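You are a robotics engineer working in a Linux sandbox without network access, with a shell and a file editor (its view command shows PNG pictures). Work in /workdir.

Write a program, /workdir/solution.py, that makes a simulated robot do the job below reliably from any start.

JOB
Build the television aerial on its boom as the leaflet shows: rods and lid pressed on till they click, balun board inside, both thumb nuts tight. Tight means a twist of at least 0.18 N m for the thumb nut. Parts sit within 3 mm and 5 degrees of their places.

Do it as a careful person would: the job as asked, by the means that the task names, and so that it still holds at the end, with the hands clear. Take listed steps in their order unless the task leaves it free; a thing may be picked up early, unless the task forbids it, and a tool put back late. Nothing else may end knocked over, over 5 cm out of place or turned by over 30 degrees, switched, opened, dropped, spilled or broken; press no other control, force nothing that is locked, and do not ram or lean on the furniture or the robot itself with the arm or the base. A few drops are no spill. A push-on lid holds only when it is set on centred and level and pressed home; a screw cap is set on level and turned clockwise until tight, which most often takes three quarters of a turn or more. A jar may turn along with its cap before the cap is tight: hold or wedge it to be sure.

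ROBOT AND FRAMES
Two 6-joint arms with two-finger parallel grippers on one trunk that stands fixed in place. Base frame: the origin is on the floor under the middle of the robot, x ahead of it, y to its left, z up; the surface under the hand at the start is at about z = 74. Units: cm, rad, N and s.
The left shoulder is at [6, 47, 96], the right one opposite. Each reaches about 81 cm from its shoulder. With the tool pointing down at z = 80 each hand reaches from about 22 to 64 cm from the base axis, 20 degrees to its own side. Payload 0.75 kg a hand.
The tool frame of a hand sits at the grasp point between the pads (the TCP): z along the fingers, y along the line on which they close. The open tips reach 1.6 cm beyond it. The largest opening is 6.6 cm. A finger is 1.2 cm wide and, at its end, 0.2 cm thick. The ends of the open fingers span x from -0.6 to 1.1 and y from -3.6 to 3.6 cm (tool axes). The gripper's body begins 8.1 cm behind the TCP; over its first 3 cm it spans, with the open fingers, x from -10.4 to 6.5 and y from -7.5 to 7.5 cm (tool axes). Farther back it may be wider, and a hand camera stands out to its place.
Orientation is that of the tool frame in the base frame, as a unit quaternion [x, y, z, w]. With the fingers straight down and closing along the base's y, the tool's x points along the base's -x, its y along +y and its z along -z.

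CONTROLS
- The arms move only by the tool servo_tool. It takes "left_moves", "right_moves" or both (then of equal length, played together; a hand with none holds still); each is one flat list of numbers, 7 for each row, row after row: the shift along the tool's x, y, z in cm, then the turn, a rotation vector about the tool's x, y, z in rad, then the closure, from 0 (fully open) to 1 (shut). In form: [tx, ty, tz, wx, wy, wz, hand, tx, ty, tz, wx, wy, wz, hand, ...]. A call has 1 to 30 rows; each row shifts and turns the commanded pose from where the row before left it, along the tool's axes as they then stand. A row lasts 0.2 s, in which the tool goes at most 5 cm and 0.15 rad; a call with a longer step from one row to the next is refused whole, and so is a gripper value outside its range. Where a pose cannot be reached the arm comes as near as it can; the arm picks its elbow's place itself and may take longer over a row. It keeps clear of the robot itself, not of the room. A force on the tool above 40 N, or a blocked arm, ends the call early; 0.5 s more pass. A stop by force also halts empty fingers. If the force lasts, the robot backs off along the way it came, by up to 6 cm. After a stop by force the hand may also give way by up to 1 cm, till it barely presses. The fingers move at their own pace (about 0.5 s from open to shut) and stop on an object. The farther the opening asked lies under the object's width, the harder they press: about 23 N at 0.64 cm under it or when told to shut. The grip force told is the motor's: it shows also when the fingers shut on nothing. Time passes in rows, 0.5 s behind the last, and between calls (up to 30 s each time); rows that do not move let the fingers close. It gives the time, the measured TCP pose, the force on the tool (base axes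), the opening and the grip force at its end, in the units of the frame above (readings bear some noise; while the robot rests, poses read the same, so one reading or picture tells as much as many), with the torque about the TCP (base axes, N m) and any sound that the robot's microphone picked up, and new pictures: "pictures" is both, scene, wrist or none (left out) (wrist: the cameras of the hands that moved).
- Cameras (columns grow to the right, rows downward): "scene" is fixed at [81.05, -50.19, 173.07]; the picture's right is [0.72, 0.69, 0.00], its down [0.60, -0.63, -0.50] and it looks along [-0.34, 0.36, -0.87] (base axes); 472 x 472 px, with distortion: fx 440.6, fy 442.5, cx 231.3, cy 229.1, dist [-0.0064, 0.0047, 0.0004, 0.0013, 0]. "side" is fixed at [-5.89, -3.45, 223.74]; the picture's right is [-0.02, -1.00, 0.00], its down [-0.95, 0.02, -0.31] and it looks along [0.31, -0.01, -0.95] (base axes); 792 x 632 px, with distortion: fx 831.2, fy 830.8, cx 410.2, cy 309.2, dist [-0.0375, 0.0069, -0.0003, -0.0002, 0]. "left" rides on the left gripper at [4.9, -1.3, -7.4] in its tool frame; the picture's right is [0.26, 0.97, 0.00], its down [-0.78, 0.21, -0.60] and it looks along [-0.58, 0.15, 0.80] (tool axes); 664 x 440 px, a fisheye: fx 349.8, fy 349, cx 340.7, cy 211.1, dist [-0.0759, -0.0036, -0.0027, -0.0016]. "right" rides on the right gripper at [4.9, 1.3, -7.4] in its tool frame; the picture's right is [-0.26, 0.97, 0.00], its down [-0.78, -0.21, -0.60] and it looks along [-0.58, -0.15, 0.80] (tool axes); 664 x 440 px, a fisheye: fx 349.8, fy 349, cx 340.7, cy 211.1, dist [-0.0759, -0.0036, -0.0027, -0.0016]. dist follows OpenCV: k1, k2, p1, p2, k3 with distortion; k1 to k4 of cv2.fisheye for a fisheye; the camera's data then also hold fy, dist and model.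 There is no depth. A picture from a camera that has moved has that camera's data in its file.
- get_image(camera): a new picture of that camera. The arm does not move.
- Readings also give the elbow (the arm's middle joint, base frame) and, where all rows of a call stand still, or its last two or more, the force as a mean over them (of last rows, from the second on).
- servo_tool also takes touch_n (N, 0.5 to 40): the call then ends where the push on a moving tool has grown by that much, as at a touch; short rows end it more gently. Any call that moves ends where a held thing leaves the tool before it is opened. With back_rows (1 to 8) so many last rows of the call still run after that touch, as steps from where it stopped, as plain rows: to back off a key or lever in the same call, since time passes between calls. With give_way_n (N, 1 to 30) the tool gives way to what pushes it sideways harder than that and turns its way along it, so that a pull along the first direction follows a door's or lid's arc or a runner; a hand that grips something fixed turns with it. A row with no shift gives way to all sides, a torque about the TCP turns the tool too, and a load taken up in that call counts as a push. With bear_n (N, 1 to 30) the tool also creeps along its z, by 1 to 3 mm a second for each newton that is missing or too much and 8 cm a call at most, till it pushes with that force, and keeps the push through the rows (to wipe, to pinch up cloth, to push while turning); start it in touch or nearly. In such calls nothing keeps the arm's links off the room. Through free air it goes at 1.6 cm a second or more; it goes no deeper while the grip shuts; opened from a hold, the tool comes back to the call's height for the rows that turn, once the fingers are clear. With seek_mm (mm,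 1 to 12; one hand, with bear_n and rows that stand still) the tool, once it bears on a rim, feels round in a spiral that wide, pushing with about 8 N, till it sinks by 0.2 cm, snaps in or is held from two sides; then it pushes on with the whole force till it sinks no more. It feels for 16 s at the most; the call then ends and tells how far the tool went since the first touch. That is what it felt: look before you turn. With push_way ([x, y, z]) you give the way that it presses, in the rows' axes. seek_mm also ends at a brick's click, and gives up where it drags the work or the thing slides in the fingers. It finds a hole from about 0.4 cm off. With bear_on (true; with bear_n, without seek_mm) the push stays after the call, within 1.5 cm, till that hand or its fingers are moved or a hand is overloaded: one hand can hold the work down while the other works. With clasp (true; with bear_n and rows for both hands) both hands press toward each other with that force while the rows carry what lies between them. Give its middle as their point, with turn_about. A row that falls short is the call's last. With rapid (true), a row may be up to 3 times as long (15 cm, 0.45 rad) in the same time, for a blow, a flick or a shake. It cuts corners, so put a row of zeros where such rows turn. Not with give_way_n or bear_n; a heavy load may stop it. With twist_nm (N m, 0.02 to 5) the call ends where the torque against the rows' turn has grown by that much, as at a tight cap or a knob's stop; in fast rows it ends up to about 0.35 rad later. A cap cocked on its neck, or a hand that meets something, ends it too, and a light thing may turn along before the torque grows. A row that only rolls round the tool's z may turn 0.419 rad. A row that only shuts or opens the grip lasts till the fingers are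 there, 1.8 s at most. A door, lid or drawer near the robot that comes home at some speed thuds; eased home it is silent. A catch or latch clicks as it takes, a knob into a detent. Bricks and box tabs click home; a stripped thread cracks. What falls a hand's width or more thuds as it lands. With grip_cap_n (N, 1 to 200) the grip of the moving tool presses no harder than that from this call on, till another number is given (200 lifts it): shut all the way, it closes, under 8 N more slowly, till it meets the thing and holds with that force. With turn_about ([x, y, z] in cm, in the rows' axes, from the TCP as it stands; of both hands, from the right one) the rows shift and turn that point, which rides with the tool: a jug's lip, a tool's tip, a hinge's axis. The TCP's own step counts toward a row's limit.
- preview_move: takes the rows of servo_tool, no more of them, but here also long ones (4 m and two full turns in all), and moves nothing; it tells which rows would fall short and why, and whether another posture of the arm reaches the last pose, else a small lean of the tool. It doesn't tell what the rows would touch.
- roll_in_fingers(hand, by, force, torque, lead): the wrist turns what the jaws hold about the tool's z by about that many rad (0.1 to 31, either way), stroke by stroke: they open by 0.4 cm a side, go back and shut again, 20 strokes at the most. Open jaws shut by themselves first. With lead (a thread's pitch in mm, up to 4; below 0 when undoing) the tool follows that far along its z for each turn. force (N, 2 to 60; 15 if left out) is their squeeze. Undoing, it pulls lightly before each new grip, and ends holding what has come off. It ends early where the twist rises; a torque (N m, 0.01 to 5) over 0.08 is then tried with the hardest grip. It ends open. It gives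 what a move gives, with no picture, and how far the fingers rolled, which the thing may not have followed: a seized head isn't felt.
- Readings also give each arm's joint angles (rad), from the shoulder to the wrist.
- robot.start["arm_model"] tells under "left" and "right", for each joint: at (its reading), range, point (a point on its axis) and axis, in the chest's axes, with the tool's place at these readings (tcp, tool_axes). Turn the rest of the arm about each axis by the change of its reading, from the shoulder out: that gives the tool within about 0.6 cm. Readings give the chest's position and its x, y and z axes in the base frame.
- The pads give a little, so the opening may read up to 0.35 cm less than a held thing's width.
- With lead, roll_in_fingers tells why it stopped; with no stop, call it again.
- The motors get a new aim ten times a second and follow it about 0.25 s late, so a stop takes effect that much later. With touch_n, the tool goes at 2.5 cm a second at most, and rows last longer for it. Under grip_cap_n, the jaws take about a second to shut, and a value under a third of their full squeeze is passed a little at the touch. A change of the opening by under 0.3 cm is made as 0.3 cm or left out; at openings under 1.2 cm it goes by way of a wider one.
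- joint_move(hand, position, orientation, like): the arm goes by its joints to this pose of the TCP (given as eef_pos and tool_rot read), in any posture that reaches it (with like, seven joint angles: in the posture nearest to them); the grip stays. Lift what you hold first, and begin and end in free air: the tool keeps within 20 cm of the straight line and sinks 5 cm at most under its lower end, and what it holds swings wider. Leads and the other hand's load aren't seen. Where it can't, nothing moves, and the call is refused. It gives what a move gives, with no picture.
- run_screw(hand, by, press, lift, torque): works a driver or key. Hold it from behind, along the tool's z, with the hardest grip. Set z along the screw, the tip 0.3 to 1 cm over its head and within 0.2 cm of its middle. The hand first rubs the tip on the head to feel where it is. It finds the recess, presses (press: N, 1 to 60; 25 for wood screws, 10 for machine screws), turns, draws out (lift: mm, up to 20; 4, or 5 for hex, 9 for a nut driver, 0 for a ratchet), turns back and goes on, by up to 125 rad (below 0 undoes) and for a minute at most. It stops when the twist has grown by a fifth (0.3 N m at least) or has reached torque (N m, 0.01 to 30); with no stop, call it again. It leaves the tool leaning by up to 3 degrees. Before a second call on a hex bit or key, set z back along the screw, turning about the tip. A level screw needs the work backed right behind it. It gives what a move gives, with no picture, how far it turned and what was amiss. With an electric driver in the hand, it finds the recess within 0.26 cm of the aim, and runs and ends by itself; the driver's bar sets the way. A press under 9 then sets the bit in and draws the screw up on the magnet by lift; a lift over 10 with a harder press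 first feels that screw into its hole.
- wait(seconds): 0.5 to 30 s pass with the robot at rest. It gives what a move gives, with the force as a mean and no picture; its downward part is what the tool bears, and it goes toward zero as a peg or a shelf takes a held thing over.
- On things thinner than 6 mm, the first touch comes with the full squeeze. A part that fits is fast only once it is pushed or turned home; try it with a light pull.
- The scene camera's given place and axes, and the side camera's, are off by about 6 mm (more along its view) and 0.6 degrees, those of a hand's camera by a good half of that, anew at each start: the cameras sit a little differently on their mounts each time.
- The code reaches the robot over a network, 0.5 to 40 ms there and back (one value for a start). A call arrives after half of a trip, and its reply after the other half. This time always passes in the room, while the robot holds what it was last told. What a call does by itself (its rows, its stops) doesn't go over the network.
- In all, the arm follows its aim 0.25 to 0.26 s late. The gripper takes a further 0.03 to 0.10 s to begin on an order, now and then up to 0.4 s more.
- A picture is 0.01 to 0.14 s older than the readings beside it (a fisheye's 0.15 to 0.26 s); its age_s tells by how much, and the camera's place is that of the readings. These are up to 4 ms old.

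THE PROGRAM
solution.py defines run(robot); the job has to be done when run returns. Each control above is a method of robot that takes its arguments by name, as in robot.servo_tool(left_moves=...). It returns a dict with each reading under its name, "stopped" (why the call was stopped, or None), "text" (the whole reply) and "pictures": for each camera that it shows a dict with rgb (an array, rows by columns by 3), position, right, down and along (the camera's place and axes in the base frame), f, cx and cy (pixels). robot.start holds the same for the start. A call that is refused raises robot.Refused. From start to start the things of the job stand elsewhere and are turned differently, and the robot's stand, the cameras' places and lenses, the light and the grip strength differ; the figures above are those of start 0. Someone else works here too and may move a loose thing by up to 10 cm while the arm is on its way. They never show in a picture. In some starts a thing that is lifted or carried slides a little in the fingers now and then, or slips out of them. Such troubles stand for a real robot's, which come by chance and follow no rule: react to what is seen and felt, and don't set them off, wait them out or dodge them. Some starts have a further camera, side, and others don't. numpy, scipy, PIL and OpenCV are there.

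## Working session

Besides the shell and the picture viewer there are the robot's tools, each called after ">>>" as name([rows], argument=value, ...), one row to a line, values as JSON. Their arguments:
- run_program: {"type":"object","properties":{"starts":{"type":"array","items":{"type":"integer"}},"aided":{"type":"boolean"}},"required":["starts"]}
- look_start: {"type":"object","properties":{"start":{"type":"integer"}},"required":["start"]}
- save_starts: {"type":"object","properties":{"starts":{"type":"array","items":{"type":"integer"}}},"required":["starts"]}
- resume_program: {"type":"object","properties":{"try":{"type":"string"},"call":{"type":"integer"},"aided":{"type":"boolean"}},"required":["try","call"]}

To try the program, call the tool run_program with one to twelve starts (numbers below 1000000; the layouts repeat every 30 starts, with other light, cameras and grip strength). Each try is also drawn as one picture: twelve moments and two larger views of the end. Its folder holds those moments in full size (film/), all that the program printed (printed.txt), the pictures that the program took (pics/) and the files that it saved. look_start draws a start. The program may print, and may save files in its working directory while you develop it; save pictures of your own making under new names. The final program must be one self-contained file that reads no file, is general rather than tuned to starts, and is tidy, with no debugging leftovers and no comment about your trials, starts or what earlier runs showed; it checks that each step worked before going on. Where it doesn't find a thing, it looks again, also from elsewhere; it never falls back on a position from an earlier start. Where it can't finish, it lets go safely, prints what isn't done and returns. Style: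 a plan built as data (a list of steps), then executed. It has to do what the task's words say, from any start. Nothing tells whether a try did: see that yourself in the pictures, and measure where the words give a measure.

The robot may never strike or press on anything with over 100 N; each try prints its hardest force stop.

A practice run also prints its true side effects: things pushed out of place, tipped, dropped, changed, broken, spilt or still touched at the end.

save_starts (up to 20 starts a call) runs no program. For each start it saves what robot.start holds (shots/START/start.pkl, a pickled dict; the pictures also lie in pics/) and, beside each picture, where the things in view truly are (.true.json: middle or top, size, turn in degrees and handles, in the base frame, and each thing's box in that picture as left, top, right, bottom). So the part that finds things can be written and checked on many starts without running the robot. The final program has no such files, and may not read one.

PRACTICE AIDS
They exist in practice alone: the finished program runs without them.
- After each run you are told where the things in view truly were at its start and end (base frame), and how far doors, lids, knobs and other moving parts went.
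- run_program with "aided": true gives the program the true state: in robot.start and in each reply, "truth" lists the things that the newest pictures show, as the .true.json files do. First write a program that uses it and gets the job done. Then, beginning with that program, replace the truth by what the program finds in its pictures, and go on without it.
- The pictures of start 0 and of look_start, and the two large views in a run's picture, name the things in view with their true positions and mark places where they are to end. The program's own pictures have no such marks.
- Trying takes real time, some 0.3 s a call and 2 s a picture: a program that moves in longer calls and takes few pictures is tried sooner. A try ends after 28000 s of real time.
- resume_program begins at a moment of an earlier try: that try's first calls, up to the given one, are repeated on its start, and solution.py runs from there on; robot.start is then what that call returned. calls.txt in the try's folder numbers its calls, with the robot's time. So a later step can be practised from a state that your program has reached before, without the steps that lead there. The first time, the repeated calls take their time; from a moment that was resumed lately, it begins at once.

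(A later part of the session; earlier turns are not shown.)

```bash
cd /workdir && cat src/a_geom.py src/b_shape.py src/c_things.py
```

```text
import itertools
from collections import namedtuple

import cv2
import numpy as np
from scipy.spatial import ConvexHull
from scipy.spatial.transform import Rotation

# ------------------------------------------------------------------ geometry
# Units are cm, rad and N. A pose is a 4 x 4 matrix; most helpers also take stacks of them.

X, Y, Z = np.eye(3)
DEG = np.pi / 180


def unit(v):
    v = np.asarray(v, float)
    return v / np.maximum(np.linalg.norm(v, axis=-1, keepdims=True), 1e-12)


def norm(v):
    return np.linalg.norm(v, axis=-1)


def ramp(x, a, b):
    """Goes from 0 at a to 1 at b."""
    return np.clip((x - a) / (b - a), 0, 1)


def rot(w):
    w = np.asarray(w, float)
    return Rotation.from_rotvec(w.reshape(-1, 3)).as_matrix().reshape(w.shape + (3,))


def rotvec(R):
    return Rotation.from_matrix(R.reshape(-1, 3, 3)).as_rotvec().reshape(R.shape[:-1])


def pose(p=(0, 0, 0), R=np.eye(3)):
    T = np.zeros(np.broadcast_shapes(np.shape(p)[:-1], np.shape(R)[:-2]) + (4, 4))
    T[..., :3, 3], T[..., :3, :3], T[..., 3, 3] = p, R, 1
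    return T


def turn(axis, angle):
    return pose(R=rot(np.multiply.outer(angle, axis)))


def frame(p, y, z):
    """The pose at p with this z axis, and its y axis as near to y as can be."""
    z = unit(z)
    x = unit(np.cross(y, z))
    return pose(p, np.column_stack([x, np.cross(z, x), z]))


def inv(T):
    back = np.swapaxes(T[..., :3, :3], -1, -2)
    return pose(-(back @ T[..., :3, 3:])[..., 0], back)


def carry(T, points):
    """The points, given in the frame T, in the frame that T is given in."""
    points = np.asarray(points, float)
    moved = np.atleast_2d(points) @ np.swapaxes(T[..., :3, :3], -1, -2) + T[..., None, :3, 3]
    return moved[..., 0, :] if points.ndim == 1 else moved


def shifted(T, d):
    return pose(T[..., :3, 3] + d, T[..., :3, :3])


def exp6(d):
    return pose(d[..., :3], rot(d[..., 3:]))


def log6(T):
    return np.concatenate([T[..., :3, 3], rotvec(T[..., :3, :3])], axis=-1)


def gap(A, B):
    """Distance and angle between two poses."""
    d = log6(inv(A) @ B)
    return norm(d[..., :3]), norm(d[..., 3:])


def blend(A, B, t):
    return A @ exp6(np.multiply.outer(t, log6(inv(A) @ B)))


def angle(a, b):
    return np.arccos(np.clip((unit(a) * unit(b)).sum(-1), -1, 1))


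def adjoint(T):
    """Takes a small motion in T's frame to the frame that T is given in."""
    A = np.zeros((6, 6))
    A[:3, :3] = A[3:, 3:] = T[:3, :3]
    A[:3, 3:] = np.cross(T[:3, 3], T[:3, :3].T).T
    return A


def spread(cm, degrees):
    """A pose's covariance, from its doubt along and about its own axes."""
    return np.diag(np.r_[np.ones(3) * cm, np.ones(3) * degrees * DEG] ** 2)

# -------------------------------------------------------------------- shapes

COLOURS = ['blue', 'unblue', 'orange', 'red', 'yellow', 'green', 'metal', 'black', 'grey', 'hole']
Piece = namedtuple('Piece', 'corners colour step hole')


def solid(corners, colour, step=0.25, hole=False):
    return Piece(np.array(corners, float), colour, step, hole)


def box(x, y, z, colour, step=0.25):
    """Each side is a pair of limits, or a length centred on zero."""
    sides = [s if np.ndim(s) else (-s / 2, s / 2) for s in (x, y, z)]
    return solid(list(itertools.product(*sides)), colour, step)


def cylinder(a, b, radius, colour, step=0.4, sides=16, hole=False):
    axis = unit(np.subtract(b, a))
    T = frame(a, X if abs(axis[0]) < 0.9 else Y, axis)
    t = np.arange(sides) * 2 * np.pi / sides
    ring = radius * (np.outer(np.cos(t), T[:3, 0]) + np.outer(np.sin(t), T[:3, 1]))
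    return solid(np.vstack([ring + a, ring + b]), colour, step, hole)


def bore(centre, radius, out=Z):
    """The mouth of a round hole, drawn as a dark disc on its face."""
    return cylinder(np.add(centre, -0.05 * out), np.add(centre, 0.01 * out), radius, 'hole', hole=True)


class Shape:
    """A union of convex pieces, with points sampled on its edges and faces."""

    def __init__(self, pieces):
        self.pieces = pieces
        planes, edges, faces = [], [], []
        for k, piece in enumerate(pieces):
            hull = ConvexHull(piece.corners)
            planes.append(hull.equations[np.unique(hull.equations.round(3) + 0.0, axis=0, return_index=True)[1]])
            edges += self.edge_samples(hull, piece, k)
            faces += self.face_samples(hull, piece, k)
        self.planes = np.vstack(planes)
        self.first = np.cumsum([0] + [len(p) for p in planes[:-1]])
        self.colours = np.array([COLOURS.index(p.colour) for p in pieces])
        self.corners = np.vstack([p.corners for p in pieces])
        self.centre = (self.corners.min(0) + self.corners.max(0)) / 2
        self.radius = np.linalg.norm(self.corners - self.centre, axis=1).max()
        edges, faces = np.array(edges), np.array(faces)
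        p, n1, n2, own = edges[:, :3], edges[:, 6:9], edges[:, 9:12], edges[:, 12].astype(int)
        disc = np.array([piece.hole for piece in pieces])[own]
        seam = (self.depths(p + 0.04 * n1 - 0.02 * n2).min(1) < 0) | (self.depths(p + 0.04 * n2 - 0.02 * n1).min(1) < 0)
        edges = edges[np.where(disc, self.depths(p).min(1) > -0.01, ~seam)]
        faces = faces[self.depths(faces[:, :3] + 0.03 * faces[:, 3:6]).min(1) > 0]
        self.edge, self.tangent, self.side1, self.side2 = np.split(edges[:, :12], 4, axis=1)
        self.edge_colour = self.colours[edges[:, 12].astype(int)]
        self.spacing = edges[:, 13]
        self.sharp = (self.side1 * self.side2).sum(1) < 0.5
        self.face, self.normal = faces[:, :3], faces[:, 3:6]
        self.face_colour, self.area = self.colours[faces[:, 6].astype(int)], faces[:, 7]

    @staticmethod
    def edge_samples(hull, piece, k):
        rows = []
        for f, (corners, neighbours) in enumerate(zip(hull.simplices, hull.neighbors)):
            for i, g in enumerate(neighbours):
                n1, n2 = hull.equations[[f, g], :3]
                if g > f and n1 @ n2 < 0.9999:
                    a, b = piece.corners[np.delete(corners, i)]
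                    n = max(1, round(norm(b - a) / piece.step))
                    rows += [np.r_[a + (b - a) * (j + 0.5) / n, unit(b - a), n1, n2, k, norm(b - a) / n]
                             for j in range(n)]
        return rows

    @staticmethod
    def face_samples(hull, piece, k):
        a, b, c = piece.corners[hull.simplices].transpose(1, 0, 2)
        area = np.cumsum(np.linalg.norm(np.cross(b - a, c - a), axis=1) / 2)
        i = np.arange(max(2, int(area[-1] / (1.5 * piece.step) ** 2))) + 0.5
        t = np.searchsorted(area, i / len(i) * area[-1])
        u, v = np.sqrt(i * 0.7549 % 1)[:, None], (i * 0.5698 % 1)[:, None]
        p = a[t] + u * (b[t] - a[t]) + u * v * (c[t] - b[t])
        return list(np.column_stack([p, hull.equations[t, :3], np.tile([k, area[-1] / len(t)], (len(t), 1))]))

    def depths(self, points):
        """How far each point lies outside each piece (negative inside)."""
        return np.maximum.reduceat(points @ self.planes[:, :3].T + self.planes[:, 3], self.first, axis=1)

    def hides(self, eye, points, grow=0.0):
        """Which of the lines from the eye to the points pass through the shape."""
        start = self.planes[:, :3] @ eye + self.planes[:, 3] - grow
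        slope = (points - eye) @ self.planes[:, :3].T
        slope[np.abs(slope) < 1e-9] = 1e-9
        t = -start / slope
        enter = np.maximum.reduceat(np.where(slope < 0, t, 0.0), self.first, axis=1)
        leave = np.minimum.reduceat(np.where(slope > 0, t, 1.0), self.first, axis=1)
        return (np.maximum(enter, 0) < np.minimum(leave, 1)).any(1)

    def outline(self, eye):
        """The edge points in sight from the eye, and which of them lie on a piece's rim."""
        look = eye - self.edge
        f1, f2 = (look * self.side1).sum(1) > 0, (look * self.side2).sum(1) > 0
        index = np.flatnonzero((f1 != f2) | (f1 & f2 & self.sharp))
        index = index[~self.hides(eye, self.edge[index] + 0.03 * unit(look[index]), -0.004)]
        return index, (f1 != f2)[index]



# -------------------------------------------------------------------- things
# Each part is drawn as it stands on the boom: x along the boom, z up, its lowest point at z = 0.

BOARD_TOP, BOARD_SIZE, BOARD_THICK = 74.8, np.array([90.0, 34.0]), 0.8
BOOM_TOP = 8.7
HOLES = -25.55 + 4.6 * np.arange(8)
STUDS = (17.0, 25.7)


def sides(a, b):
    """The limits from a to b, and their mirror image."""
    return [(a, b), (-b, -a)]


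def board_shape():
    return Shape([box(*BOARD_SIZE, (-BOARD_THICK, 0), 'blue', 1.5)])


def border_shape():
    """Bands on either side of the board's edge, by which it is first found in a picture."""
    (x, y), z = BOARD_SIZE / 2, (-0.1, 0)
    return Shape([strip for a, b, colour in ((-2.5, 0, 'blue'), (0, 2.5, 'unblue')) for strip in
                  [box(2 * x, s, z, colour, 1.2) for s in sides(y + a, y + b)]
                  + [box(s, 2 * y - 5, z, colour, 1.2) for s in sides(x + a, x + b)]])


def boom_shape():
    tube = (BOOM_TOP - 1.5, BOOM_TOP)
    return Shape([box(54.55, 1.5, tube, 'metal', 0.6), box((-20, 17), 8, (0, 0.95), 'grey', 0.9)]
                 + [box(x, 1.5, tube, 'black', 0.4) for x in sides(27.275, 27.6)]
                 + [box((x - 1, x + 1), 1.45, (0.95, tube[0]), 'black', 0.6) for x in (-13.9, 9.9)]
                 + [bore((x, 0, BOOM_TOP), 0.26) for x in HOLES]
                 + [cylinder((x, 0, BOOM_TOP), (x, 0, 10.5), 0.25, 'metal', 0.25) for x in STUDS])


def rod_shape(length, colour):
    leg = (1.3, 0), (1.3, 1.4), (0.8, 1.4), (0.8, 0.2), (1.0, 0)
    return Shape([box(1.8, 2.6, (1.4, 3.1), colour), cylinder((0, -length / 2, 2.25), (0, length / 2, 2.25), 0.3, 'metal')]
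                 + [solid([(x, s * y, z) for x in (-0.9, 0.9) for y, z in leg], colour) for s in (-1, 1)])


def nut_shape():
    return Shape([cylinder((0, 0, 1.6), (0, 0, 3.4), 1.28, 'red', 0.3, 24),
                  cylinder((0, 0, 0), (0, 0, 1.6), 0.9, 'red', 0.3, 20), bore((0, 0, 0), 0.28, -Z)])


def balun_shape():
    return Shape([box(3.5, 4.3, (0, 0.18), 'green'), box(2.0, 2.6, (0.18, 2.2), 'metal')])


def lid_shape():
    return Shape([box(5.0, 5.8, (0, 2.6), 'yellow')])


def dipole_shape():
    floor, ledge, top = 1.7, 2.07, 2.8
    pieces = [box(5.0, 5.8, (1.3, floor), 'grey'), box((2.5, 5.7), 2.6, (1.3, 1.76), 'grey'), bore((4.5, 0, 1.76), 0.33)]
    pieces += [box((-2.5, 5.7), y, (0, 1.3), 'grey') for y in sides(0.8, 1.3)]
    for (x, y), z in (((2.5, 2.9), (floor, ledge)), ((2.165, 2.565), (ledge, top))):
        pieces += [box(s, 2 * y, z, 'grey') for s in sides(1.87, x)] + [box(3.74, s, z, 'grey') for s in sides(2.285, y)]
    for s in (-1, 1):
        bend = [(1.43 * np.cos(t), s * (9.6 + 1.43 * np.sin(t)), 1.67) for t in np.linspace(0, np.pi, 6)]
        loop = [(1.43, s * 2.9, 1.67)] + bend + [(-1.43, s * 2.9, 1.67)]
        pieces += [cylinder(a, b, 0.28, 'metal', 0.5, 12) for a, b in zip(loop, loop[1:])]
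    return Shape(pieces)


def reflector_shape():
    return Shape([box(1.7, 2.5, (5.3, 10.9), 'black', 0.3), box((0.85, 5.2), 2.5, (5.3, 5.9), 'black', 0.3),
                  bore((4.3, 0, 5.9), 0.33)]
                 + [box(3.0, y, (0, 5.3), 'black', 0.3) for y in sides(0.85, 1.25)]
                 + [cylinder((0, s * 1.25, z), (0, s * 12, z), 0.3, 'metal', 0.6)
                    for s in (-1, 1) for z in (0.9, 3.0, 7.0, 9.7)])


def finger_blades(width):
    tip = [(x, y, 1.6) for x in (-0.14, 0.86) for y in (0.015, 0.17)]
    root = [(x, y, -4.0) for x, y in ((-2.05, 0.52), (1.92, 0.6), (1.98, 2.58), (-2.05, 2.0))]
    return [solid((np.array(tip + root) + width / 2 * Y) * [1, s, 1], 'grey', 0.3) for s in (-1, 1)]


def finger_roots(width):
    side = (-2.1, -3.8), (1.95, -3.75), (2.5, -4.3), (2.85, -5.0), (2.85, -5.8), (2.2, -6.6), (2.0, -8.2), (-2.9, -8.2), (-2.9, -6)
    corners = np.array([(x, y + width / 2, z) for x, z in side for y in (0.55, 2.95)])
    return [solid(corners * [1, s, 1], 'grey', 1.0) for s in (-1, 1)]
```

```bash
cd /workdir && cat src/d_view.py src/e_fit.py
```

```text
# ------------------------------------------------------------------ pictures


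def sample(image, uv):
    """The image's values at these (fractional) pixels."""
    flat = np.asarray(uv, np.float32).reshape(-1, 2)
    padded = np.zeros((-(-max(len(flat), 1) // 256) * 256, 2), np.float32)
    padded[:len(flat)] = flat
    values = cv2.remap(image, padded.reshape(-1, 256, 2), None, cv2.INTER_LINEAR, borderMode=cv2.BORDER_REPLICATE)
    return values.reshape(len(padded), -1)[:len(flat)].reshape(np.shape(uv)[:-1] + image.shape[2:])


def camera_pose(picture):
    return frame(picture['position'], picture['down'], picture['along'])


def colour_maps(rgb):
    """How well each pixel suits each of the colours, from 0 to 1."""
    hsv = cv2.cvtColor(cv2.GaussianBlur(rgb, (0, 0), 0.7).astype(np.float32) / 255, cv2.COLOR_RGB2HSV)
    h, s, v = hsv.transpose(2, 0, 1)

    def hue(middle, full, none):
        return ramp(np.abs((h - middle + 180) % 360 - 180), none, full)

    blue = hue(213, 15, 30) * ramp(s, 0.13, 0.26)
    table = hue(40, 12, 22) * ramp(s, 0.06, 0.14) * ramp(s, 0.55, 0.45)
    plain = ramp(s, 0.32, 0.2) * (1 - np.maximum(blue, table))
    white = ramp(v, 0.92, 0.97) * ramp(s, 0.3, 0.2)
    maps = dict(blue=blue, unblue=1 - blue,
                orange=hue(20, 9, 14) * ramp(s + 0.2 * ramp(v, 0.9, 1), 0.35, 0.5),
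                red=hue(0, 7, 12) * ramp(s, 0.35, 0.55),
                yellow=np.maximum(hue(52, 10, 18) * ramp(s + 0.3 * ramp(v, 0.9, 1), 0.4, 0.52), white),
                green=hue(145, 25, 45) * ramp(s, 0.1, 0.25),
                metal=np.maximum(plain * ramp(v, 0.1, 0.25), white),
                black=ramp(v, 0.5, 0.3) * np.maximum(ramp(s, 0.4, 0.25), ramp(v, 0.12, 0.06)),
                grey=np.maximum(plain, white),
                hole=ramp(v, 0.8, 0.5))
    return np.array([maps[name] for name in COLOURS])


class View:
    """A picture with its lens, its camera's pose, its usable pixels and how well each pixel suits each colour."""

    def __init__(self, picture):
        self.camera = camera_pose(picture)
        self.focal = np.array([picture['f'], picture.get('fy', picture['f'])], float)
        self.centre = np.array([picture['cx'], picture['cy']], float)
        self.dist = np.array(picture.get('dist', np.zeros(5)), float)
        self.fisheye = picture.get('model') == 'fisheye'
        self.rgb = np.asarray(picture['rgb'])
        tone = cv2.GaussianBlur(np.log(self.rgb.astype(np.float32) + 25), (0, 0), 0.6)
        self.tone = 2.0 * tone - 1.2 * tone.mean(2, keepdims=True)
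        self.suits = colour_maps(self.rgb).astype(np.float16)
        self.clear = np.zeros(self.rgb.shape[:2], bool)
        self.clear[4:-4, 4:-4] = True
        if self.fisheye:
            v, u = np.indices(self.clear.shape)
            self.clear &= np.hypot(u - self.centre[0], v - self.centre[1]) < 0.92 * self.focal[0]

    def pixels(self, p):
        """Where points given in the camera's frame fall."""
        k, r = self.dist, np.hypot(p[..., 0], p[..., 1]) + 1e-9
        if self.fisheye:
            t = np.minimum(np.arctan2(r, p[..., 2]), 1.4)
            bent = t * (1 + np.polyval(np.r_[k[::-1], 0], t * t))
        else:
            t = np.minimum(r / np.maximum(p[..., 2], 1e-3), 1.5)
            bent = t * (1 + k[0] * t ** 2 + k[1] * t ** 4)
        return p[..., :2] * (bent / r)[..., None] * self.focal + self.centre

    def pixel_jacobian(self, p):
        here = self.pixels(p)
        return np.stack([(self.pixels(p + 1e-3 * axis) - here) / 1e-3 for axis in np.eye(3)], axis=-1)

    def rays(self, uv):
        K = np.array([[self.focal[0], 0, self.centre[0]], [0, self.focal[1], self.centre[1]], [0, 0, 1]])
        undistort = cv2.fisheye.undistortPoints if self.fisheye else cv2.undistortPoints
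        flat = undistort(np.asarray(uv, float).reshape(-1, 1, 2), K, self.dist)[:, 0]
        return unit(np.column_stack([flat, np.ones(len(flat))]))

    def index(self, uv):
        h, w = self.clear.shape
        return np.clip(uv[..., 1] + 0.5, 0, h - 1).astype(int), np.clip(uv[..., 0] + 0.5, 0, w - 1).astype(int)

    def usable(self, uv):
        return self.clear[self.index(uv)]

    def silhouette(self, pieces, T, margin=0):
        """The pixels that the pieces, at T in the camera's frame, cover."""
        mask = np.zeros(self.clear.shape, np.uint8)
        for piece in pieces:
            a, b = piece.corners[np.array(np.triu_indices(len(piece.corners), 1))]
            steps = int(np.clip(norm(a - b).max() / 1.5, 1, 30)) if len(piece.corners) < 20 else 0
            p = carry(T, np.linspace(a, b, steps + 1).reshape(-1, 3) if steps else piece.corners)
            p = p[p[:, 2] > 0.25 * norm(p)]
            if len(p) > 2:
                cv2.fillConvexPoly(mask, cv2.convexHull(self.pixels(p).round().astype(np.int32)), 1)
        return cv2.dilate(mask, np.ones((2 * margin + 1,) * 2, np.uint8)) > 0

    def edges_across(self, uv, normal, reach, colour, rim, most=4):
        """The likeliest edges on a short line across each point: their offsets and strengths."""
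        steps = np.arange(-reach - 3, reach + 4)
        line = uv[:, None] + steps[:, None] * normal[:, None]
        side = 1.5 * (normal[:, ::-1] * [1, -1])[:, None]
        left, middle, right = (sample(self.tone, line + s * side) for s in (-1, 0, 1))
        tone = (left + middle + right) / 3
        across = np.linalg.norm(tone[:, 2:] - tone[:, :-2], axis=2)
        slant = np.linalg.norm(left - right, axis=2)[:, 1:-1]
        a, b, c = across[:, 1:-3], across[:, 2:-2], across[:, 3:-1]
        strength = ramp(b, 0.03, 0.25) ** 0.7 * ramp(slant[:, 2:-2] / (b + 1e-6), 1.2, 0.5) * ((b > a) & (b >= c))
        offset = steps[3:-3] + np.clip(0.5 * (a - c) / np.minimum(a - 2 * b + c, -1e-6), -0.5, 0.5)
        rows, columns = self.index(line)
        suits = self.suits[colour[:, None], rows, columns]
        inside, outside = suits[:, 1:-5], suits[:, 5:-1]
        strength *= (0.15 + 0.85 * inside) * np.where(rim[:, None], 1 - 0.5 * outside, 0.5)
        strength *= self.clear[rows, columns][:, 3:-3]
        best = np.argsort(-strength, axis=1)[:, :most]
        return np.take_along_axis(offset, best, 1), np.take_along_axis(strength, best, 1)


# ------------------------------------------------- fitting shapes to pictures


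class Belief:
    """A pose that pictures may correct, unless it comes without a covariance."""

    def __init__(self, T, covariance=None):
        self.T, self.prior, self.covariance = T, T, covariance
        self.info = None if covariance is None else np.linalg.inv(covariance)


Sight = namedtuple('Sight', 'view camera shape body')


def relative(sight):
    return inv(sight.camera.T) @ sight.body.T


def colour_score(sight, most=250):
    """How many pixels that the shape would fill have its colours, less those that have not."""
    shape, view, T = sight.shape, sight.view, relative(sight)
    every = -(-len(shape.face) // most)
    p = carry(T, shape.face[::every])
    facing = np.maximum(-(p * (shape.normal[::every] @ np.swapaxes(T[..., :3, :3], -1, -2))).sum(-1), 0)
    pixels = every * shape.area[::every] * facing / norm(p) ** 3 * view.focal[0] ** 2
    rows, columns = view.index(view.pixels(p))
    gain = 2 * view.suits[shape.face_colour[::every], rows, columns].astype(np.float32) - 1
    return (pixels * gain * view.clear[rows, columns]).sum(-1)


def search(sights, belief, scales=(1, 0.6, 0.35, 0.2), count=250, most=250, worth=30):
    """Moves the belief, within its doubt, to where the shapes' colours suit the pictures best."""
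    root, random = np.linalg.cholesky(belief.covariance), np.random.default_rng(0)
    best = np.linalg.solve(root, log6(inv(belief.prior) @ belief.T))
    for scale in scales:
        trials = np.vstack([best, best + scale * random.normal(size=(count, 6))])
        belief.T = belief.prior @ exp6(trials @ root.T)
        score = sum(colour_score(sight, most) for sight in sights) - 0.5 * worth * (trials ** 2).sum(1)
        best = trials[score.argmax()]
    belief.T = belief.prior @ exp6(root @ best)
    return score.max()


def in_sight(sight, points, others):
    """Which points (camera frame) are in the picture and behind neither fingers nor other things."""
    clear = sight.view.usable(sight.view.pixels(points))
    for other in others:
        if other.view is sight.view and other is not sight and clear.any():
            back = inv(relative(other))
            eye, p = back[:3, 3], carry(back, points)
            along = p - eye
            t = np.clip((along @ (other.shape.centre - eye)) / (along * along).sum(1), 0, 1)
            near = clear & (np.linalg.norm(eye + t[:, None] * along - other.shape.centre, axis=1) < other.shape.radius)
            if near.any():
                clear[near] = ~other.shape.hides(eye, p[near] - 0.15 * unit(along[near]), 0.03)
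    return clear


def edge_points(sight, others):
    """The shape's visible edge points: camera frame place, pixel, outward normal in the picture."""
    shape, view, T = sight.shape, sight.view, relative(sight)
    index, rim = shape.outline(inv(T)[:3, 3])
    p = carry(T, shape.edge[index])
    keep = in_sight(sight, p, others)
    index, rim, p = index[keep], rim[keep], p[keep]
    uv, J = view.pixels(p), view.pixel_jacobian(p)
    along = np.einsum('nij,nj->ni', J, shape.tangent[index] @ T[:3, :3].T)
    out = np.einsum('nij,nj->ni', J, (shape.side1[index] + shape.side2[index]) @ T[:3, :3].T)
    normal = unit(along[:, ::-1] * [1, -1])
    normal *= np.where((normal * out).sum(1) < 0, -1, 1)[:, None]
    weight = np.clip(np.linalg.norm(along, axis=1) * shape.spacing[index] / 6, 0, 1.5)
    return index, rim, p, uv, normal, np.einsum('ni,nij->nj', normal, J), weight


def fit(sights, reaches=(8, 4, 3), covers=()):
    """Moves the beliefs till the shapes' edges lie on edges of the pictures.

    Gives each sight's share of supported edge points and their number, and leaves on each belief the
    covariance that remains."""
    free = []
    for belief in [b for s in sights for b in (s.camera, s.body)]:
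        if belief.info is not None and not any(belief is b for b in free):
            free.append(belief)
    slot = {id(b): slice(6 * k, 6 * k + 6) for k, b in enumerate(free)}
    size, everything = 6 * len(free), list(sights) + list(covers)
    for reach in reaches:
        rows, offsets, strengths, weights, owner = [], [], [], [], []
        for k, sight in enumerate(sights):
            index, rim, p, uv, normal, slope, weight = edge_points(sight, everything)
            J = np.zeros((len(p), size))
            if id(sight.camera) in slot:
                J[:, slot[id(sight.camera)]] = -np.hstack([slope, np.cross(p, slope)])
            if id(sight.body) in slot:
                local = slope @ relative(sight)[:3, :3]
                J[:, slot[id(sight.body)]] = np.hstack([local, np.cross(sight.shape.edge[index], local)])
            offset, strength = sight.view.edges_across(uv, normal, reach, sight.shape.edge_colour[index], rim)
            rows.append(J), offsets.append(offset), strengths.append(strength)
            weights.append(weight), owner.append(np.full(len(p), k))
        J, offset, strength, weight, owner = map(np.concatenate, (rows, offsets, strengths, weights, owner))
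        prior, pull = np.zeros((size, size)), np.zeros(size)
        for b in free:
            prior[slot[id(b)], slot[id(b)]] = b.info
            pull[slot[id(b)]] = b.info @ log6(inv(b.T) @ b.prior)
        step = np.zeros(size)
        for sigma in np.geomspace(0.6 * reach, max(0.7, 0.15 * reach), 8):
            share = strength * np.exp(-0.5 * ((offset - (J @ step)[:, None]) / sigma) ** 2)
            share /= share.sum(1, keepdims=True) + 0.08
            trust = weight * 0.25 / max(sigma, 1.0) ** 2
            H = J.T @ (J * (trust * share.sum(1))[:, None]) + prior
            step = np.linalg.solve(H, J.T @ (trust * (share * offset).sum(1)) + pull)
        for b in free:
            b.T = b.T @ exp6(step[slot[id(b)]])
    covariance = np.linalg.inv(H)
    for b in free:
        b.covariance = covariance[slot[id(b)], slot[id(b)]]
    hit = (strength * (np.abs(offset - (J @ step)[:, None]) < 1.3)).max(1) > 0.15
    total = np.bincount(owner, weight, len(sights))
    return np.bincount(owner, weight * hit, len(sights)) / np.maximum(total, 1e-6), total
```

```bash
cd /workdir && cat src/f_arm.py dev/harness.py dev/lib.py dev/board0.py dev/collect.py dev/stub.py mk.py
```

```text
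# ---------------------------------------------------------------------- arms

UPPER_ARM, FOREARM, HAND_LENGTH = np.array([6.0, 0, 30]), 30.0, 19.97
JOINT_LOW = np.array([-2.0, -1.5, 0.5, -2.9, 0.25, -2.95])
JOINT_HIGH = np.array([2.0, 1.2, 2.9, 2.9, 2.12, 2.95])
OPENING = 6.6

# An arm's errors: its stand (shift, turn), its joints' zeros, their give under load, its camera's seat.
STAND, ZEROS, GIVE, SEAT = (slice(6 * k, 6 * k + 6) for k in range(4))
ERROR_SPREAD = np.r_[1.5, 1.5, 0.7, np.r_[0.5, 0.5, 1.0, 1.5, 1.5, 1.5, 4, 4, 4, 0, 0.1, 0.2, 0.6, 0.6, 0] * DEG,
                     0.25, 0.25, 0.25, np.full(3, 0.3 * DEG)]
LEVERS = np.array([50.0, 50, 35, 20, 20, 10])


class Kinematics:
    """An arm's joints and poses, as it reads them and as they truly are."""

    def __init__(self, start, side):
        self.side, self.sign = side, -1 if side == 'left' else 1
        self.shoulder = np.add(start['chest position'], start['arm_model'][side]['point'][1])
        self.mount = inv(self.read_pose(start)) @ camera_pose(start['pictures'][side])
        self.error, self.doubt = np.zeros(len(ERROR_SPREAD)), np.diag(ERROR_SPREAD ** 2)

    def read_pose(self, reply):
        return pose(reply[self.side + '_eef_pos'], Rotation.from_quat(reply[self.side + '_tool_rot']).as_matrix())

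    def links(self, q):
        """The frames after each joint; the last one lies at the grasp point."""
        q = np.moveaxis(q, -1, 0)
        moves = [(self.shoulder, self.sign * Z), (0 * Z, Y), (UPPER_ARM, Y), (FOREARM * Z, self.sign * Z),
                 (0 * Z, Y), (HAND_LENGTH * Z, self.sign * Z)]
        return list(itertools.accumulate((shifted(turn(axis, a), p) for (p, axis), a in zip(moves, q)), np.matmul))

    def forward(self, q):
        return self.links(q)[-1]

    def inverse(self, T):
        """The joints for a pose, elbow up; NaN where it lies out of reach."""
        wrist = T[..., :3, 3] - HAND_LENGTH * T[..., :3, 2] - self.shoulder
        heading, out, up = np.arctan2(wrist[..., 1], wrist[..., 0]), norm(wrist[..., :2]), wrist[..., 2]
        length, crook, far = norm(UPPER_ARM), np.arctan2(UPPER_ARM[0], UPPER_ARM[2]), norm(wrist)
        cosine = (length ** 2 + far ** 2 - FOREARM ** 2) / (2 * length * far)
        upper = np.arctan2(out, up) - np.arccos(np.minimum(cosine, 1))
        fore = np.arctan2(out - length * np.sin(upper), up - length * np.cos(upper))
        M = (turn(Y, -fore) @ turn(Z, -heading) @ T)[..., :3, :3]
        q = np.stack([self.sign * heading, upper - crook, fore - upper + crook,
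                      self.sign * np.arctan2(M[..., 1, 2], M[..., 0, 2]), np.arccos(np.clip(M[..., 2, 2], -1, 1)),
                      self.sign * np.arctan2(M[..., 2, 1], -M[..., 2, 0])], axis=-1)
        return np.where(cosine[..., None] > 1, np.nan, q)

    @staticmethod
    def loads(q):
        """Roughly, the torque of the arm's own weight on each joint (N m)."""
        _, upper, elbow, roll, pitch, _ = np.moveaxis(q, -1, 0)
        out, up = np.sin(upper + elbow), np.cos(upper + elbow)
        at_elbow = 3.4 * out + 0.66 * (out * np.cos(pitch) + up * np.sin(pitch) * np.cos(roll))
        at_roll = -0.66 * out * np.sin(pitch) * np.sin(roll)
        at_pitch = 0.66 * (up * np.sin(pitch) + out * np.cos(pitch) * np.cos(roll))
        return np.stack([0 * out, at_elbow + 6.2 * np.sin(upper + 0.2), at_elbow, at_roll, at_pitch, 0 * out], axis=-1)

    def stand(self, error):
        return pose(self.shoulder) @ exp6(error[..., STAND]) @ pose(-self.shoulder)

    def tool_at(self, q, error=None):
        """Where the tool truly is when the joints read q."""
        e = self.error if error is None else error
        return self.stand(e) @ self.forward(q + e[..., ZEROS] + e[..., GIVE] * self.loads(q))

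    def camera_at(self, q, error=None):
        e = self.error if error is None else error
        return self.tool_at(q, e) @ self.mount @ exp6(e[..., SEAT])

    def joints_for(self, T):
        """The readings at which the tool truly is at T; NaN where that is beyond a joint's range."""
        true = self.inverse(inv(self.stand(self.error)) @ T)
        q = true - self.error[ZEROS]
        q = q - self.error[GIVE] * self.loads(q)
        fits = ((q > JOINT_LOW) & (q < JOINT_HIGH)).all(-1, keepdims=True)
        return np.where(fits, q, np.nan)

    def camera_slope(self, q):
        """How the camera's pose changes with each of the errors."""
        nudged = self.camera_at(q, self.error + 1e-4 * np.eye(len(self.error)))
        return log6(inv(self.camera_at(q)) @ nudged).T / 1e-4

    def learn(self, slope, expected, seen, left):
        """Kalman step: a pose with this slope and expected covariance was seen off by so much, with what is left."""
        gain = self.doubt @ slope.T @ np.linalg.inv(expected)
        self.error = self.error + gain @ seen
        self.doubt = self.doubt - gain @ (expected - left) @ gain.T


class Arm(Kinematics):
    """Moves an arm whose joints trail their command by friction."""

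    def __init__(self, robot, side):
        super().__init__(robot.start, side)
        self.robot, self.closure, self.sounds = robot, 0.0, ''
        self.lag = 1e-3 * np.array([[6.0, 16, 6, 10, 6, 6], [-6, -5, -9, -10, -3, -6]])
        self.take(robot.start)
        self.command = self.q.copy()

    def take(self, reply):
        self.reply, self.q = reply, self.inverse(self.read_pose(reply))
        self.width, self.force = reply[self.side + '_width'], np.array(reply[self.side + '_ft_force'])
        return reply

    @property
    def tool(self):
        return self.tool_at(self.q)

    def play(self, commands, **options):
        """Sends the command through these joint postures, one row each."""
        poses = self.forward(np.vstack([self.command, commands]))
        rows = np.column_stack([log6(inv(poses[:-1]) @ poses[1:]), np.full(len(commands), self.closure)])
        for first in range(0, len(rows), 30):
            moves = {self.side + '_moves': rows[first:first + 30].ravel().tolist()}
            if self.take(self.robot.servo_tool(**moves, **options))['stopped']:
                self.command = self.q.copy()
                return False
        self.command = np.array(commands[-1])
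        return True

    def follow(self, postures, speed=4.5, free=True, **options):
        """Goes through the postures, easing in and out, with the command ahead of each joint by its friction."""
        knots = np.vstack([self.q, postures])
        fine = np.vstack([knots[:1]] + [np.linspace(a, b, 13)[1:] for a, b in zip(knots, knots[1:])])
        poses = self.forward(fine)
        far, turned = gap(poses[:-1], poses[1:])
        along = np.r_[0, np.cumsum(np.maximum(far / speed, turned / 0.13) + 1e-9)]
        rows = np.arange(int(np.ceil(along[-1] + (2 if along[-1] > 1 else 0))))
        pace = np.minimum(np.minimum((rows + 1) / 2, (rows[::-1] + 0.5) / 2), 1)
        path = np.column_stack([np.interp(np.cumsum(pace) / pace.sum() * along[-1], along, joint) for joint in fine.T])
        trail, way, commands = self.q - self.command, np.zeros(6), []
        for a, b in zip(np.vstack([self.q, path]), path):
            way = np.where(np.abs(b - a) > 1e-5, np.sign(b - a), way)
            trail = np.where(way > 0, self.lag[1], np.where(way < 0, self.lag[0], trail))
            commands.append(b - trail)
        arrived = self.play(self.within_a_row(commands), **options)
        if arrived and free:
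            for lag, driven in zip(self.lag, (way < 0, way > 0)):
                lag += 0.7 * driven * (np.clip(self.q - self.command, -0.04, 0.04) - lag)
        return arrived

    def settle(self, T, within=0.1, tries=4):
        """Nudges the joints till the tool rests at T."""
        goal = self.joints_for(T)
        for _ in range(tries):
            far, turned = gap(self.tool, T)
            if far < within and turned < 0.12 * within:
                break
            self.follow([np.where(np.abs(goal - self.q) * LEVERS < 0.35 * within, self.q, goal)])

    def within_a_row(self, commands):
        """Splits those steps that are longer than a row may be."""
        knots = np.vstack([self.command, commands])
        poses = self.forward(knots)
        far, turned = gap(poses[:-1], poses[1:])
        parts = np.maximum(np.ceil(np.maximum(far / 4.9, turned / 0.145)), 1).astype(int)
        return np.vstack([np.linspace(a, b, n + 1)[1:] for a, b, n in zip(knots, knots[1:], parts)])


# ---- development harness
import pickle, time, io, os
np.set_printoptions(suppress=True, linewidth=200, precision=3)
class Rec:
    """robot proxy that logs every call"""
    def __init__(s, robot):
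        s._r = robot; s.start = robot.start; s.Refused = robot.Refused; s.log = [dict(call='start', args={}, r=robot.start, notes=[])]
    def __getattr__(s, name):
        f = getattr(s._r, name)
        def g(**kw):
            t = time.time(); r = f(**kw); s.log.append(dict(call=name, args=kw, r=r, notes=[], real=time.time() - t)); return r
        return g
    def note(s, **kw): s.log[-1]['notes'].append(kw)
    def save(s):
        L = []
        for e in s.log:
            r = dict(e['r']); 
            if r.get('pictures'): r['pictures'] = {k: dict(p, rgb=cv2.imencode('.png', p['rgb'])[1]) for k, p in r['pictures'].items()}
            L.append(dict(e, r=r))
        pickle.dump(L, open('log.pkl', 'wb'))
import sys,glob,json; sys.path.append('/workdir')
for _f in sorted(glob.glob('/workdir/src/*.py'))+['/workdir/dev/harness.py']: exec(compile(open(_f).read(),_f,'exec'))
from mont import mont
def loadlog(run):
    L=pickle.load(open(glob.glob('/workdir/runs/%s*/log.pkl'%run)[0],'rb'))
    for e in L:
        for p in (e['r'].get('pictures') or {}).values():
            if p['rgb'].ndim<3: p['rgb']=cv2.imdecode(p['rgb'],1)
    return L
def loadstart(k): return pickle.load(open('/workdir/shots/%d/start.pkl'%k,'rb'))
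def truth(k):
    T={}
    for c in('scene','side','left','right'):
        for t in json.load(open('/workdir/shots/%d/pics/000_%s.true.json'%(k%30,c)))['things']: T[json.dumps({a:b for a,b in t.items() if 'box' not in a},sort_keys=True)]=t
    return list(T.values())
def big(rgb,s=2,g=0.75): return cv2.resize((255*(rgb[:,:,::-1]/255.)**g).astype(np.uint8),None,fx=s,fy=s,interpolation=cv2.INTER_CUBIC)
def dots(im,uv,s,col=(0,255,0),r=6):
    for u in (np.asarray(uv)+0.5)*s-0.5:
        if np.abs(u).max()<5000: cv2.circle(im,(int(round(u[0]*8)),int(round(u[1]*8))),r,col,-1,cv2.LINE_AA,3)
    return im
def commands(L):
    """per entry: side, q before, q after, command before, command after, rows"""
    K={s:Kinematics(L[0]['r'],s) for s in('left','right')}; C={s:K[s].read_pose(L[0]['r']) for s in K}; Q={s:K[s].inverse(C[s]) for s in K}; out=[]
    for i,e in enumerate(L):
        for s in K:
            c0=K[s].inverse(C[s]); n=0
            if e['call']=='joint_move' and e['args']['hand']==s: C[s]=pose(e['args']['position'],Rotation.from_quat(e['args']['orientation']).as_matrix()); n=-1
            elif s+'_moves' in e['args']:
                for r in np.reshape(e['args'][s+'_moves'],(-1,7)): C[s]=C[s]@exp6(r[:6]); n+=1
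            if n:
                q=K[s].inverse(K[s].read_pose(e['r'])); out.append(dict(i=i,side=s,q0=Q[s],q=q,c0=c0,c=K[s].inverse(C[s]),n=n,F=e['r'][s+'_ft_force'],M=e['r'][s+'_wrist_torque'],K=K[s])); Q[s]=q
    return out
def logviews(L):
    out=[]
    for p,e in zip(L,L[1:]):
        for n in e['notes']:
            if 'view' in n:
                s=n['view']; v=View(e['r']['pictures'][s]); v.side=s; v.width=p['r'][s+'_width']; v.reply=p['r']; v.wild=n.get('wild'); out.append(v)
    return out
def overlay(v,things,s=1.0,g=0.7,col=(0,255,0),im=None,camera=None):
    if im is None: im=big(v.rgb,s,g)
    cam=Belief(v.camera if camera is None else camera); S=[Sight(v,cam,sh,Belief(T)) for sh,T in things]
    for x in S: dots(im,edge_points(x,S)[3],s,col)
    return im
BOARD_TOP, BOARD_SIZE = 74.8, np.array([90.0, 34.0])

def find_board(view):
    """The board's pose from a fixed camera: a blue rectangle with table around it."""
    best = (-np.inf, None)
    blue, table = view.suits[:2]
    gain = (blue - table) * view.clear
    step, half = 0.5, np.array([85, 50])
    u, v = np.meshgrid(np.arange(-half[0], half[0], step), np.arange(-half[1], half[1], step))
    inner, outer = (tuple(int(n) for n in size / step + 1) for size in (BOARD_SIZE, BOARD_SIZE + 8))
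    for yaw in np.arange(-120, -59, 1.5) * DEG:
        plane = shifted(turn(Z, yaw), [48, 0, BOARD_TOP])
        flat = sample(gain, view.pixels(carry(inv(view.camera) @ plane, np.column_stack([u.ravel(), v.ravel(), 0 * u.ravel()])))).reshape(u.shape)
        score = 2 * cv2.boxFilter(flat, -1, inner, normalize=False) - cv2.boxFilter(flat, -1, outer, normalize=False)
        at = np.unravel_index(score.argmax(), score.shape)
        if score[at] > best[0]:
            best = score[at], plane @ pose([u[at], v[at], 0])
    return best[1]
DOWN = turn(Y, np.pi)
def attitudes():
    out = []
    for lean, toward in [(0, 0)] + list(itertools.product((15, 30, 45), range(0, 360, 30))):
        tilt = turn([-np.sin(toward * DEG), np.cos(toward * DEG), 0], -lean * DEG)
        out.append(tilt @ turn(Z, np.arange(0, 360, 30) * DEG) @ DOWN)
    return np.concatenate(out)
ATT = attitudes()
def viewpoints(arm, target, distance):
    eye = arm.mount[:3, 3]; gaze = unit(5.4 * Z - eye)
    T = shifted(ATT, target - carry(ATT, eye + distance * gaze))
    q = arm.joints_for(T); ok = ~np.isnan(q[:, 0])
    return T[ok], q[ok], T[ok][:, :3, :3] @ gaze
def run(robot):
    robot = Rec(robot); rng = np.random.default_rng(int(abs(robot.start['left_eef_pos'][0]) * 100))
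    B = find_board(View(robot.start['pictures']['scene'])); c = B[:3, 3]
    arms = {s: Arm(robot, s) for s in ('left', 'right')}
    def park(a): a.follow([a.joints_for(shifted(DOWN, [30, -a.sign * 47, 105]))])
    def up(a, z=101):
        T = a.tool; q = a.joints_for(shifted(T, max(0, z - T[2, 3]) * Z)); return a.q if np.isnan(q[0]) else q
    for a in arms.values():
        q = a.joints_for(shifted(DOWN, [30, -a.sign * 45, 105])); T = a.forward(q)
        a.take(robot.joint_move(hand=a.side, position=T[:3, 3].tolist(), orientation=Rotation.from_matrix(T[:3, :3]).as_quat().tolist()))
        a.command = q; print(a.side, 'after joint_move', (a.q - q) * 1000, a.reply['t'])
    robot.get_image(camera='scene')
    for a in arms.values():
        s = -a.sign
        specs = [(-7, 12, 0, 36, 0), (-7, 36, 60, 34, 0), (8, 36, 150, 34, 0), (8, 12, -60, 34, 0), (0, 22, -120, 30, 0), (0, 4, 100, 30, 0)]
        specs += [(0, rng.uniform(0, 27), rng.uniform(-180, 180), 19, 1) for _ in range(7)]
        for k, (dx, dy, az, dist, wild) in enumerate(specs):
            target = c + [dx, s * dy, 9 * wild]
            T, q, d = viewpoints(a, target, dist)
            radial = unit((target - a.shoulder) * [1, 1, 0]); want = rot(s * az * DEG * Z) @ radial
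            cost = angle(d, -Z) + 0.7 * angle(-T[:, :3, 0] * [1, 1, 0], want)
            if wild: cost = -angle(T[:, :3, 2], -Z) + rng.random(len(T)) * 0.5
            corners = carry(T, list(itertools.product((-10.4, 6.5), (-7.5, 7.5), (-8, -11))) + [(0, 0, 1.6), (0, 3.6, 1.6), (0, -3.6, 1.6), (0, 0, -20)])
            cost += 100 * (corners[:, :, 2].min(1) < 89.5) + 100 * (corners[:, :, 0].max(1) > c[0] + 17)
            i = cost.argmin()
            if cost[i] > 50: continue
            a.closure = (0, 0.5, 0, 0.25, 0.7, 0, 0.85)[k % 7]
            above = a.joints_for(shifted(T[i], max(0, 101 - T[i][2, 3]) * Z))
            a.follow([up(a), q[i] if np.isnan(above[0]) else above, q[i]])
            e = [np.r_[gap(a.tool, T[i])]]
            if k % 2:
                for _ in range(3): a.settle(T[i], within=0.05, tries=1); e.append(np.r_[gap(a.tool, T[i])])
            robot.note(errs=e, lag=a.lag.copy())
            robot.get_image(camera=a.side); robot.note(view=a.side, wild=wild)
        a.closure = 0; a.follow([up(a)]); park(a)
        print(a.side, a.lag * 1000)
    if abs(robot.start['left_eef_pos'][0] - 27.93) < 0.1:
        L, R = arms['left'], arms['right']
        Tr = frame([32, -14, 99], [-1, 0, 0], [0, np.sin(55 * DEG), -np.cos(55 * DEG)])
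        if Tr[2, 0] > 0: Tr = Tr @ turn(Z, np.pi)
        R.follow([R.joints_for(Tr)])
        for k, yaw in enumerate((0, 45, 90, 180, 270, 90)):
            L.closure = 0.6 if k == 5 else 0
            L.follow([L.joints_for(shifted(turn(Z, yaw * DEG) @ DOWN, [32, 14, 91]))]); robot.get_image(camera='right'); robot.note(gripper=1)
    robot.save()
import sys,runpy,pickle,numpy as np,os
os.chdir('/tmp'); G=runpy.run_path('/workdir/solution.py'); Rotation=G['Rotation']
class Robot:
    class Refused(Exception): pass
    def __init__(s,k):
        s.start=pickle.load(open('/workdir/shots/%d/start.pkl'%k,'rb')); s.r=dict(s.start); s.K={h:G['Kinematics'](s.start,h) for h in('left','right')}; s.T={h:s.K[h].read_pose(s.start) for h in s.K}; s.t=0
    def rep(s):
        r=dict(s.r,pictures={},t=s.t)
        for h in s.T: r[h+'_eef_pos']=s.T[h][:3,3].tolist(); r[h+'_tool_rot']=Rotation.from_matrix(s.T[h][:3,:3]).as_quat().tolist()
        return r
    def servo_tool(s,**kw):
        for h in s.T:
            if h+'_moves' in kw:
                R=np.reshape(kw[h+'_moves'],(-1,7)); assert len(R)<=30 and np.isfinite(R).all(); s.t+=0.2*len(R)+0.5
                for r in R: assert np.linalg.norm(r[:3])<=5 and np.linalg.norm(r[3:6])<=0.15,r; s.T[h]=s.T[h]@G['exp6'](r[:6])
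        return s.rep()
    def joint_move(s,hand,position,orientation,like=None): s.T[hand]=G['pose'](position,Rotation.from_quat(orientation).as_matrix()); return s.rep()
    def get_image(s,camera): return dict(pictures={camera:s.start['pictures'][camera]})
for k in sys.argv[1:]:
    r=Robot(int(k)); G['run'](r); print('time',r.t)
#!/usr/bin/env python3
import sys,glob
src=''.join(open(f).read() for f in sorted(glob.glob('/workdir/src/*.py')))
if len(sys.argv)>1:
    src+=open('/workdir/dev/harness.py').read()+'\n'+''.join(open(f).read() for f in sys.argv[1:])
compile(src,'solution.py','exec'); open('/workdir/solution.py','w').write(src); print(len(src.splitlines()),'lines')
```

View /workdir/start0/pics/000_scene.png

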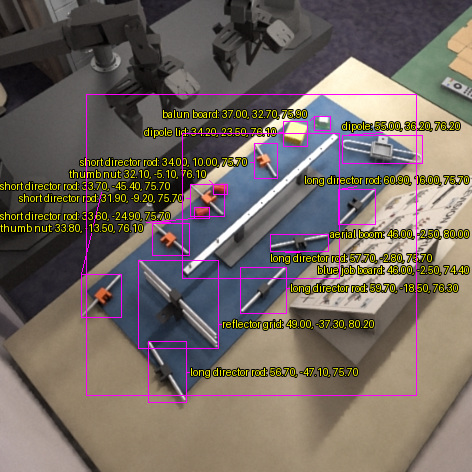

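```bash
cd /workdir && head -40 survey.txt && ls runs/005_start0 runs/005_start0/pics | head -30 && cat shots/0/pics/000_scene.true.json | head -c 1500
```

```text
--- 0 [('scene', (472, 472), [81.05, -50.19, 173.07]), ('side', (632, 792), [-5.89, -3.45, 223.74])] [27.93, 7.74, 105.56] [29.34, -19.74, 110.88] [-0.02, -0.01, 95.98]
   aerial boo [46.0, -2.5, 80.0] [55.2, 8.0, 10.5] -90.0 0 [74.8, 85.3] 
   balun boar [37.0, 32.7, 75.9] [3.5, 4.3, 2.2] 122.0 0 [74.8, 77.0] 
   blue job b [46.0, -2.5, 74.4] [90.0, 34.0, 0.8] -90.0 0 [74.0, 74.8] 
   dipole     [55.0, 36.2, 76.2] [8.2, 22.6, 2.8] 119.0 0 [74.8, 77.6] 
   dipole lid [34.2, 23.5, 76.1] [5.0, 5.8, 2.6] 21.0 0 [74.8, 77.4] 
   long direc [56.7, -47.1, 75.7] [1.8, 14.8, 3.1] 77.0 90 [74.8, 76.6] 
   long direc [57.7, -2.8, 75.7] [1.8, 14.8, 3.1] 143.0 90 [74.8, 76.6] 
   long direc [59.7, -18.5, 76.3] [1.8, 14.8, 3.1] 0.0 0 [74.8, 77.9] 
   long direc [60.9, 16.0, 75.7] [1.8, 14.8, 3.1] -5.0 90 [74.8, 76.6] 
   reflector  [49.0, -37.3, 80.2] [6.7, 24.0, 10.9] -90.0 0 [74.8, 85.7] 
   short dire [31.9, -9.2, 75.7] [1.8, 12.5, 3.1] -96.0 90 [74.8, 76.6] 
   short dire [33.6, -24.9, 75.7] [1.8, 12.5, 3.1] 88.0 90 [74.8, 76.6] 
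   short dire [33.7, -45.4, 75.7] [1.8, 12.5, 3.1] -176.0 90 [74.8, 76.6] 
   short dire [34.0, 10.0, 75.7] [1.8, 12.5, 3.1] 65.0 90 [74.8, 76.6] 
   thumb nut  [32.1, -5.1, 76.1] [2.6, 2.6, 3.4] -141.0 90 [74.8, 77.4] 
   thumb nut  [33.8, -13.5, 76.1] [2.6, 2.6, 3.4] 64.0 90 [74.8, 77.4] 
--- 1 [('scene', (472, 472), [-31.87, 120.71, 191.26]), ('side', (632, 792), [6.88, 10.05, 184.54])] [32.86, 12.94, 98.92] [32.47, -13.91, 98.95] [-0.01, -0.0, 96.0]
   aerial boo [46.0, 2.5, 80.0] [55.2, 8.0, 10.5] -90.0 0 [74.8, 85.3] 
   balun boar [35.0, 33.8, 75.9] [3.5, 4.3, 2.2] -96.0 0 [74.8, 77.0] 
   blue job b [46.0, 2.5, 74.4] [90.0, 34.0, 0.8] -90.0 0 [74.0, 74.8] 
   dipole     [50.5, 36.9, 76.2] [8.2, 22.6, 2.8] -90.0 0 [74.8, 77.6] 
   dipole lid [29.3, 27.2, 76.1] [5.0, 5.8, 2.6] 90.0 0 [74.8, 77.4] 
   long direc [50.5, -41.8, 75.7] [1.8, 14.8, 3.1] 82.0 90 [74.8, 76.6] 
   long direc [54.2, -4.6, 75.7] [1.8, 14.8, 3.1] -176.0 90 [74.8, 76.6] 
   long direc [59.7, 4.5, 76.3] [1.8, 14.8, 3.1] 0.0 0 [74.8, 77.9] 
   long direc [61.0, 21.5, 75.7] [1.8, 14.8, 3.1] -7.0 90 [74.8, 76.6] 
   reflector  [49.0, -32.3, 80.2] [6.7, 24.0, 10.9] -90.0 0 [74.8, 85.7] 
   short dire [27.5, 3.7, 75.3] [1.8, 12.5, 3.1] -180.0 75 [73.8, 76.9] 
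   short dire [30.8, 17.3, 75.7] [1.8, 12.5, 3.1] 46.0 90 [74.8, 76.6] 
   short dire [34.8, -41.9, 75.7] [1.8, 12.5, 3.1] -90.0 90 [74.8, 76.6] 
   short dire [38.1, -5.3, 75.7] [1.8, 12.5, 3.1] 177.0 90 [74.8, 76.6] 
   thumb nut  [29.8, -29.1, 76.1] [2.6, 2.6, 3.4] 97.0 90 [74.8, 77.4] 
   thumb nut  [39.0, -21.8, 76.1] [2.6, 2.6, 3.4] -71.0 90 [74.8, 77.4] 
--- 2 [('scene', (472, 472), [14.36, 88.49, 195.34]), ('side', (632, 792), [16.56, 8.39, 190.91])] [33.32, 11.82, 98.88] [42.55, -26.64, 101.5] [-0.01, 0.01, 96.0]
   aerial boo [46.0, 2.5, 80.0] [55.2, 8.0, 10.5] -90.0 0 [74.8, 85.3] 
   balun boar [30.9, 48.2, 75.8] [3.5, 4.3, 2.2] -38.0 15 [74.0, 77.5] 
   blue job b [46.0, 2.5, 74.4] [90.0, 34.0, 0.8] -90.0 0 [74.0, 74.8] 
   dipole     [50.5, 36.9, 76.2] [8.2, 22.6, 2.8] -90.0 0 [74.8, 77.6] 
   dipole lid [43.8, 48.2, 76.0] [5.0, 5.8, 2.6] -161.0 12 [74.0, 78.0] 
runs/005_start0:
calls.txt
film
film.png
log.pkl
pics
printed.txt
solution.py

runs/005_start0/pics:
000_left.json
000_left.png
000_right.json
000_right.png
000_scene.json
000_scene.png
000_side.json
000_side.png
001_left.json
001_left.png
002_left.json
002_left.png
004_left.json
004_left.png
006_left.json
006_left.png
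007_left.json
007_left.png
009_left.json
009_left.png
{"time_s": 0.0, "things": [{"name": "dipole", "centre": [55.0, 36.2, 76.2], "size": [8.2, 22.6, 2.8], "yaw": 119.0, "tilt": 0, "foot_top_z": [74.8, 77.6], "box": [342, 135, 422, 163]}, {"name": "balun board", "centre": [37.0, 32.7, 75.9], "size": [3.5, 4.3, 2.2], "yaw": 122.0, "tilt": 0, "foot_top_z": [74.8, 77.0], "box": [314, 116, 330, 130]}, {"name": "reflector grid", "centre": [49.0, -37.3, 80.2], "size": [6.7, 24.0, 10.9], "yaw": -90.0, "tilt": 0, "foot_top_z": [74.8, 85.7], "box": [138, 260, 218, 348]}, {"name": "short director rod", "centre": [34.0, 10.0, 75.7], "size": [1.8, 12.5, 3.1], "yaw": 65.0, "tilt": 90, "foot_top_z": [74.8, 76.6], "box": [254, 143, 277, 178]}, {"name": "short director rod", "centre": [31.9, -9.2, 75.7], "size": [1.8, 12.5, 3.1], "yaw": -96.0, "tilt": 90, "foot_top_z": [74.8, 76.6], "box": [190, 184, 224, 216]}, {"name": "short director rod", "centre": [33.6, -24.9, 75.7], "size": [1.8, 12.5, 3.1], "yaw": 88.0, "tilt": 90, "foot_top_z": [74.8, 76.6], "box": [152, 223, 189, 255]}, {"name": "short director rod", "centre": [33.7, -45.4, 75.7], "size": [1.8, 12.5, 3.1], "yaw": -176.0, "tilt": 90, "foot_top_z": [74.8, 76.6], "box": [81, 274, 121, 317]}, {"name": "long director rod", "centre": [60.9, 16.0, 75.7], "size": [1.8, 14.8, 3.1], "yaw": -5.0, "tilt": 90, "foot_top_z": [74.8, 76.6], "box": [338, 189, 375, 224]}, {"name": "long director rod", "centre": [57.7, -2.8, 75.7], "size": [1.8, 14.8, 3.1], "yaw": 143.0, "tilt": 90, "foot_top_z": [74.8,
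```

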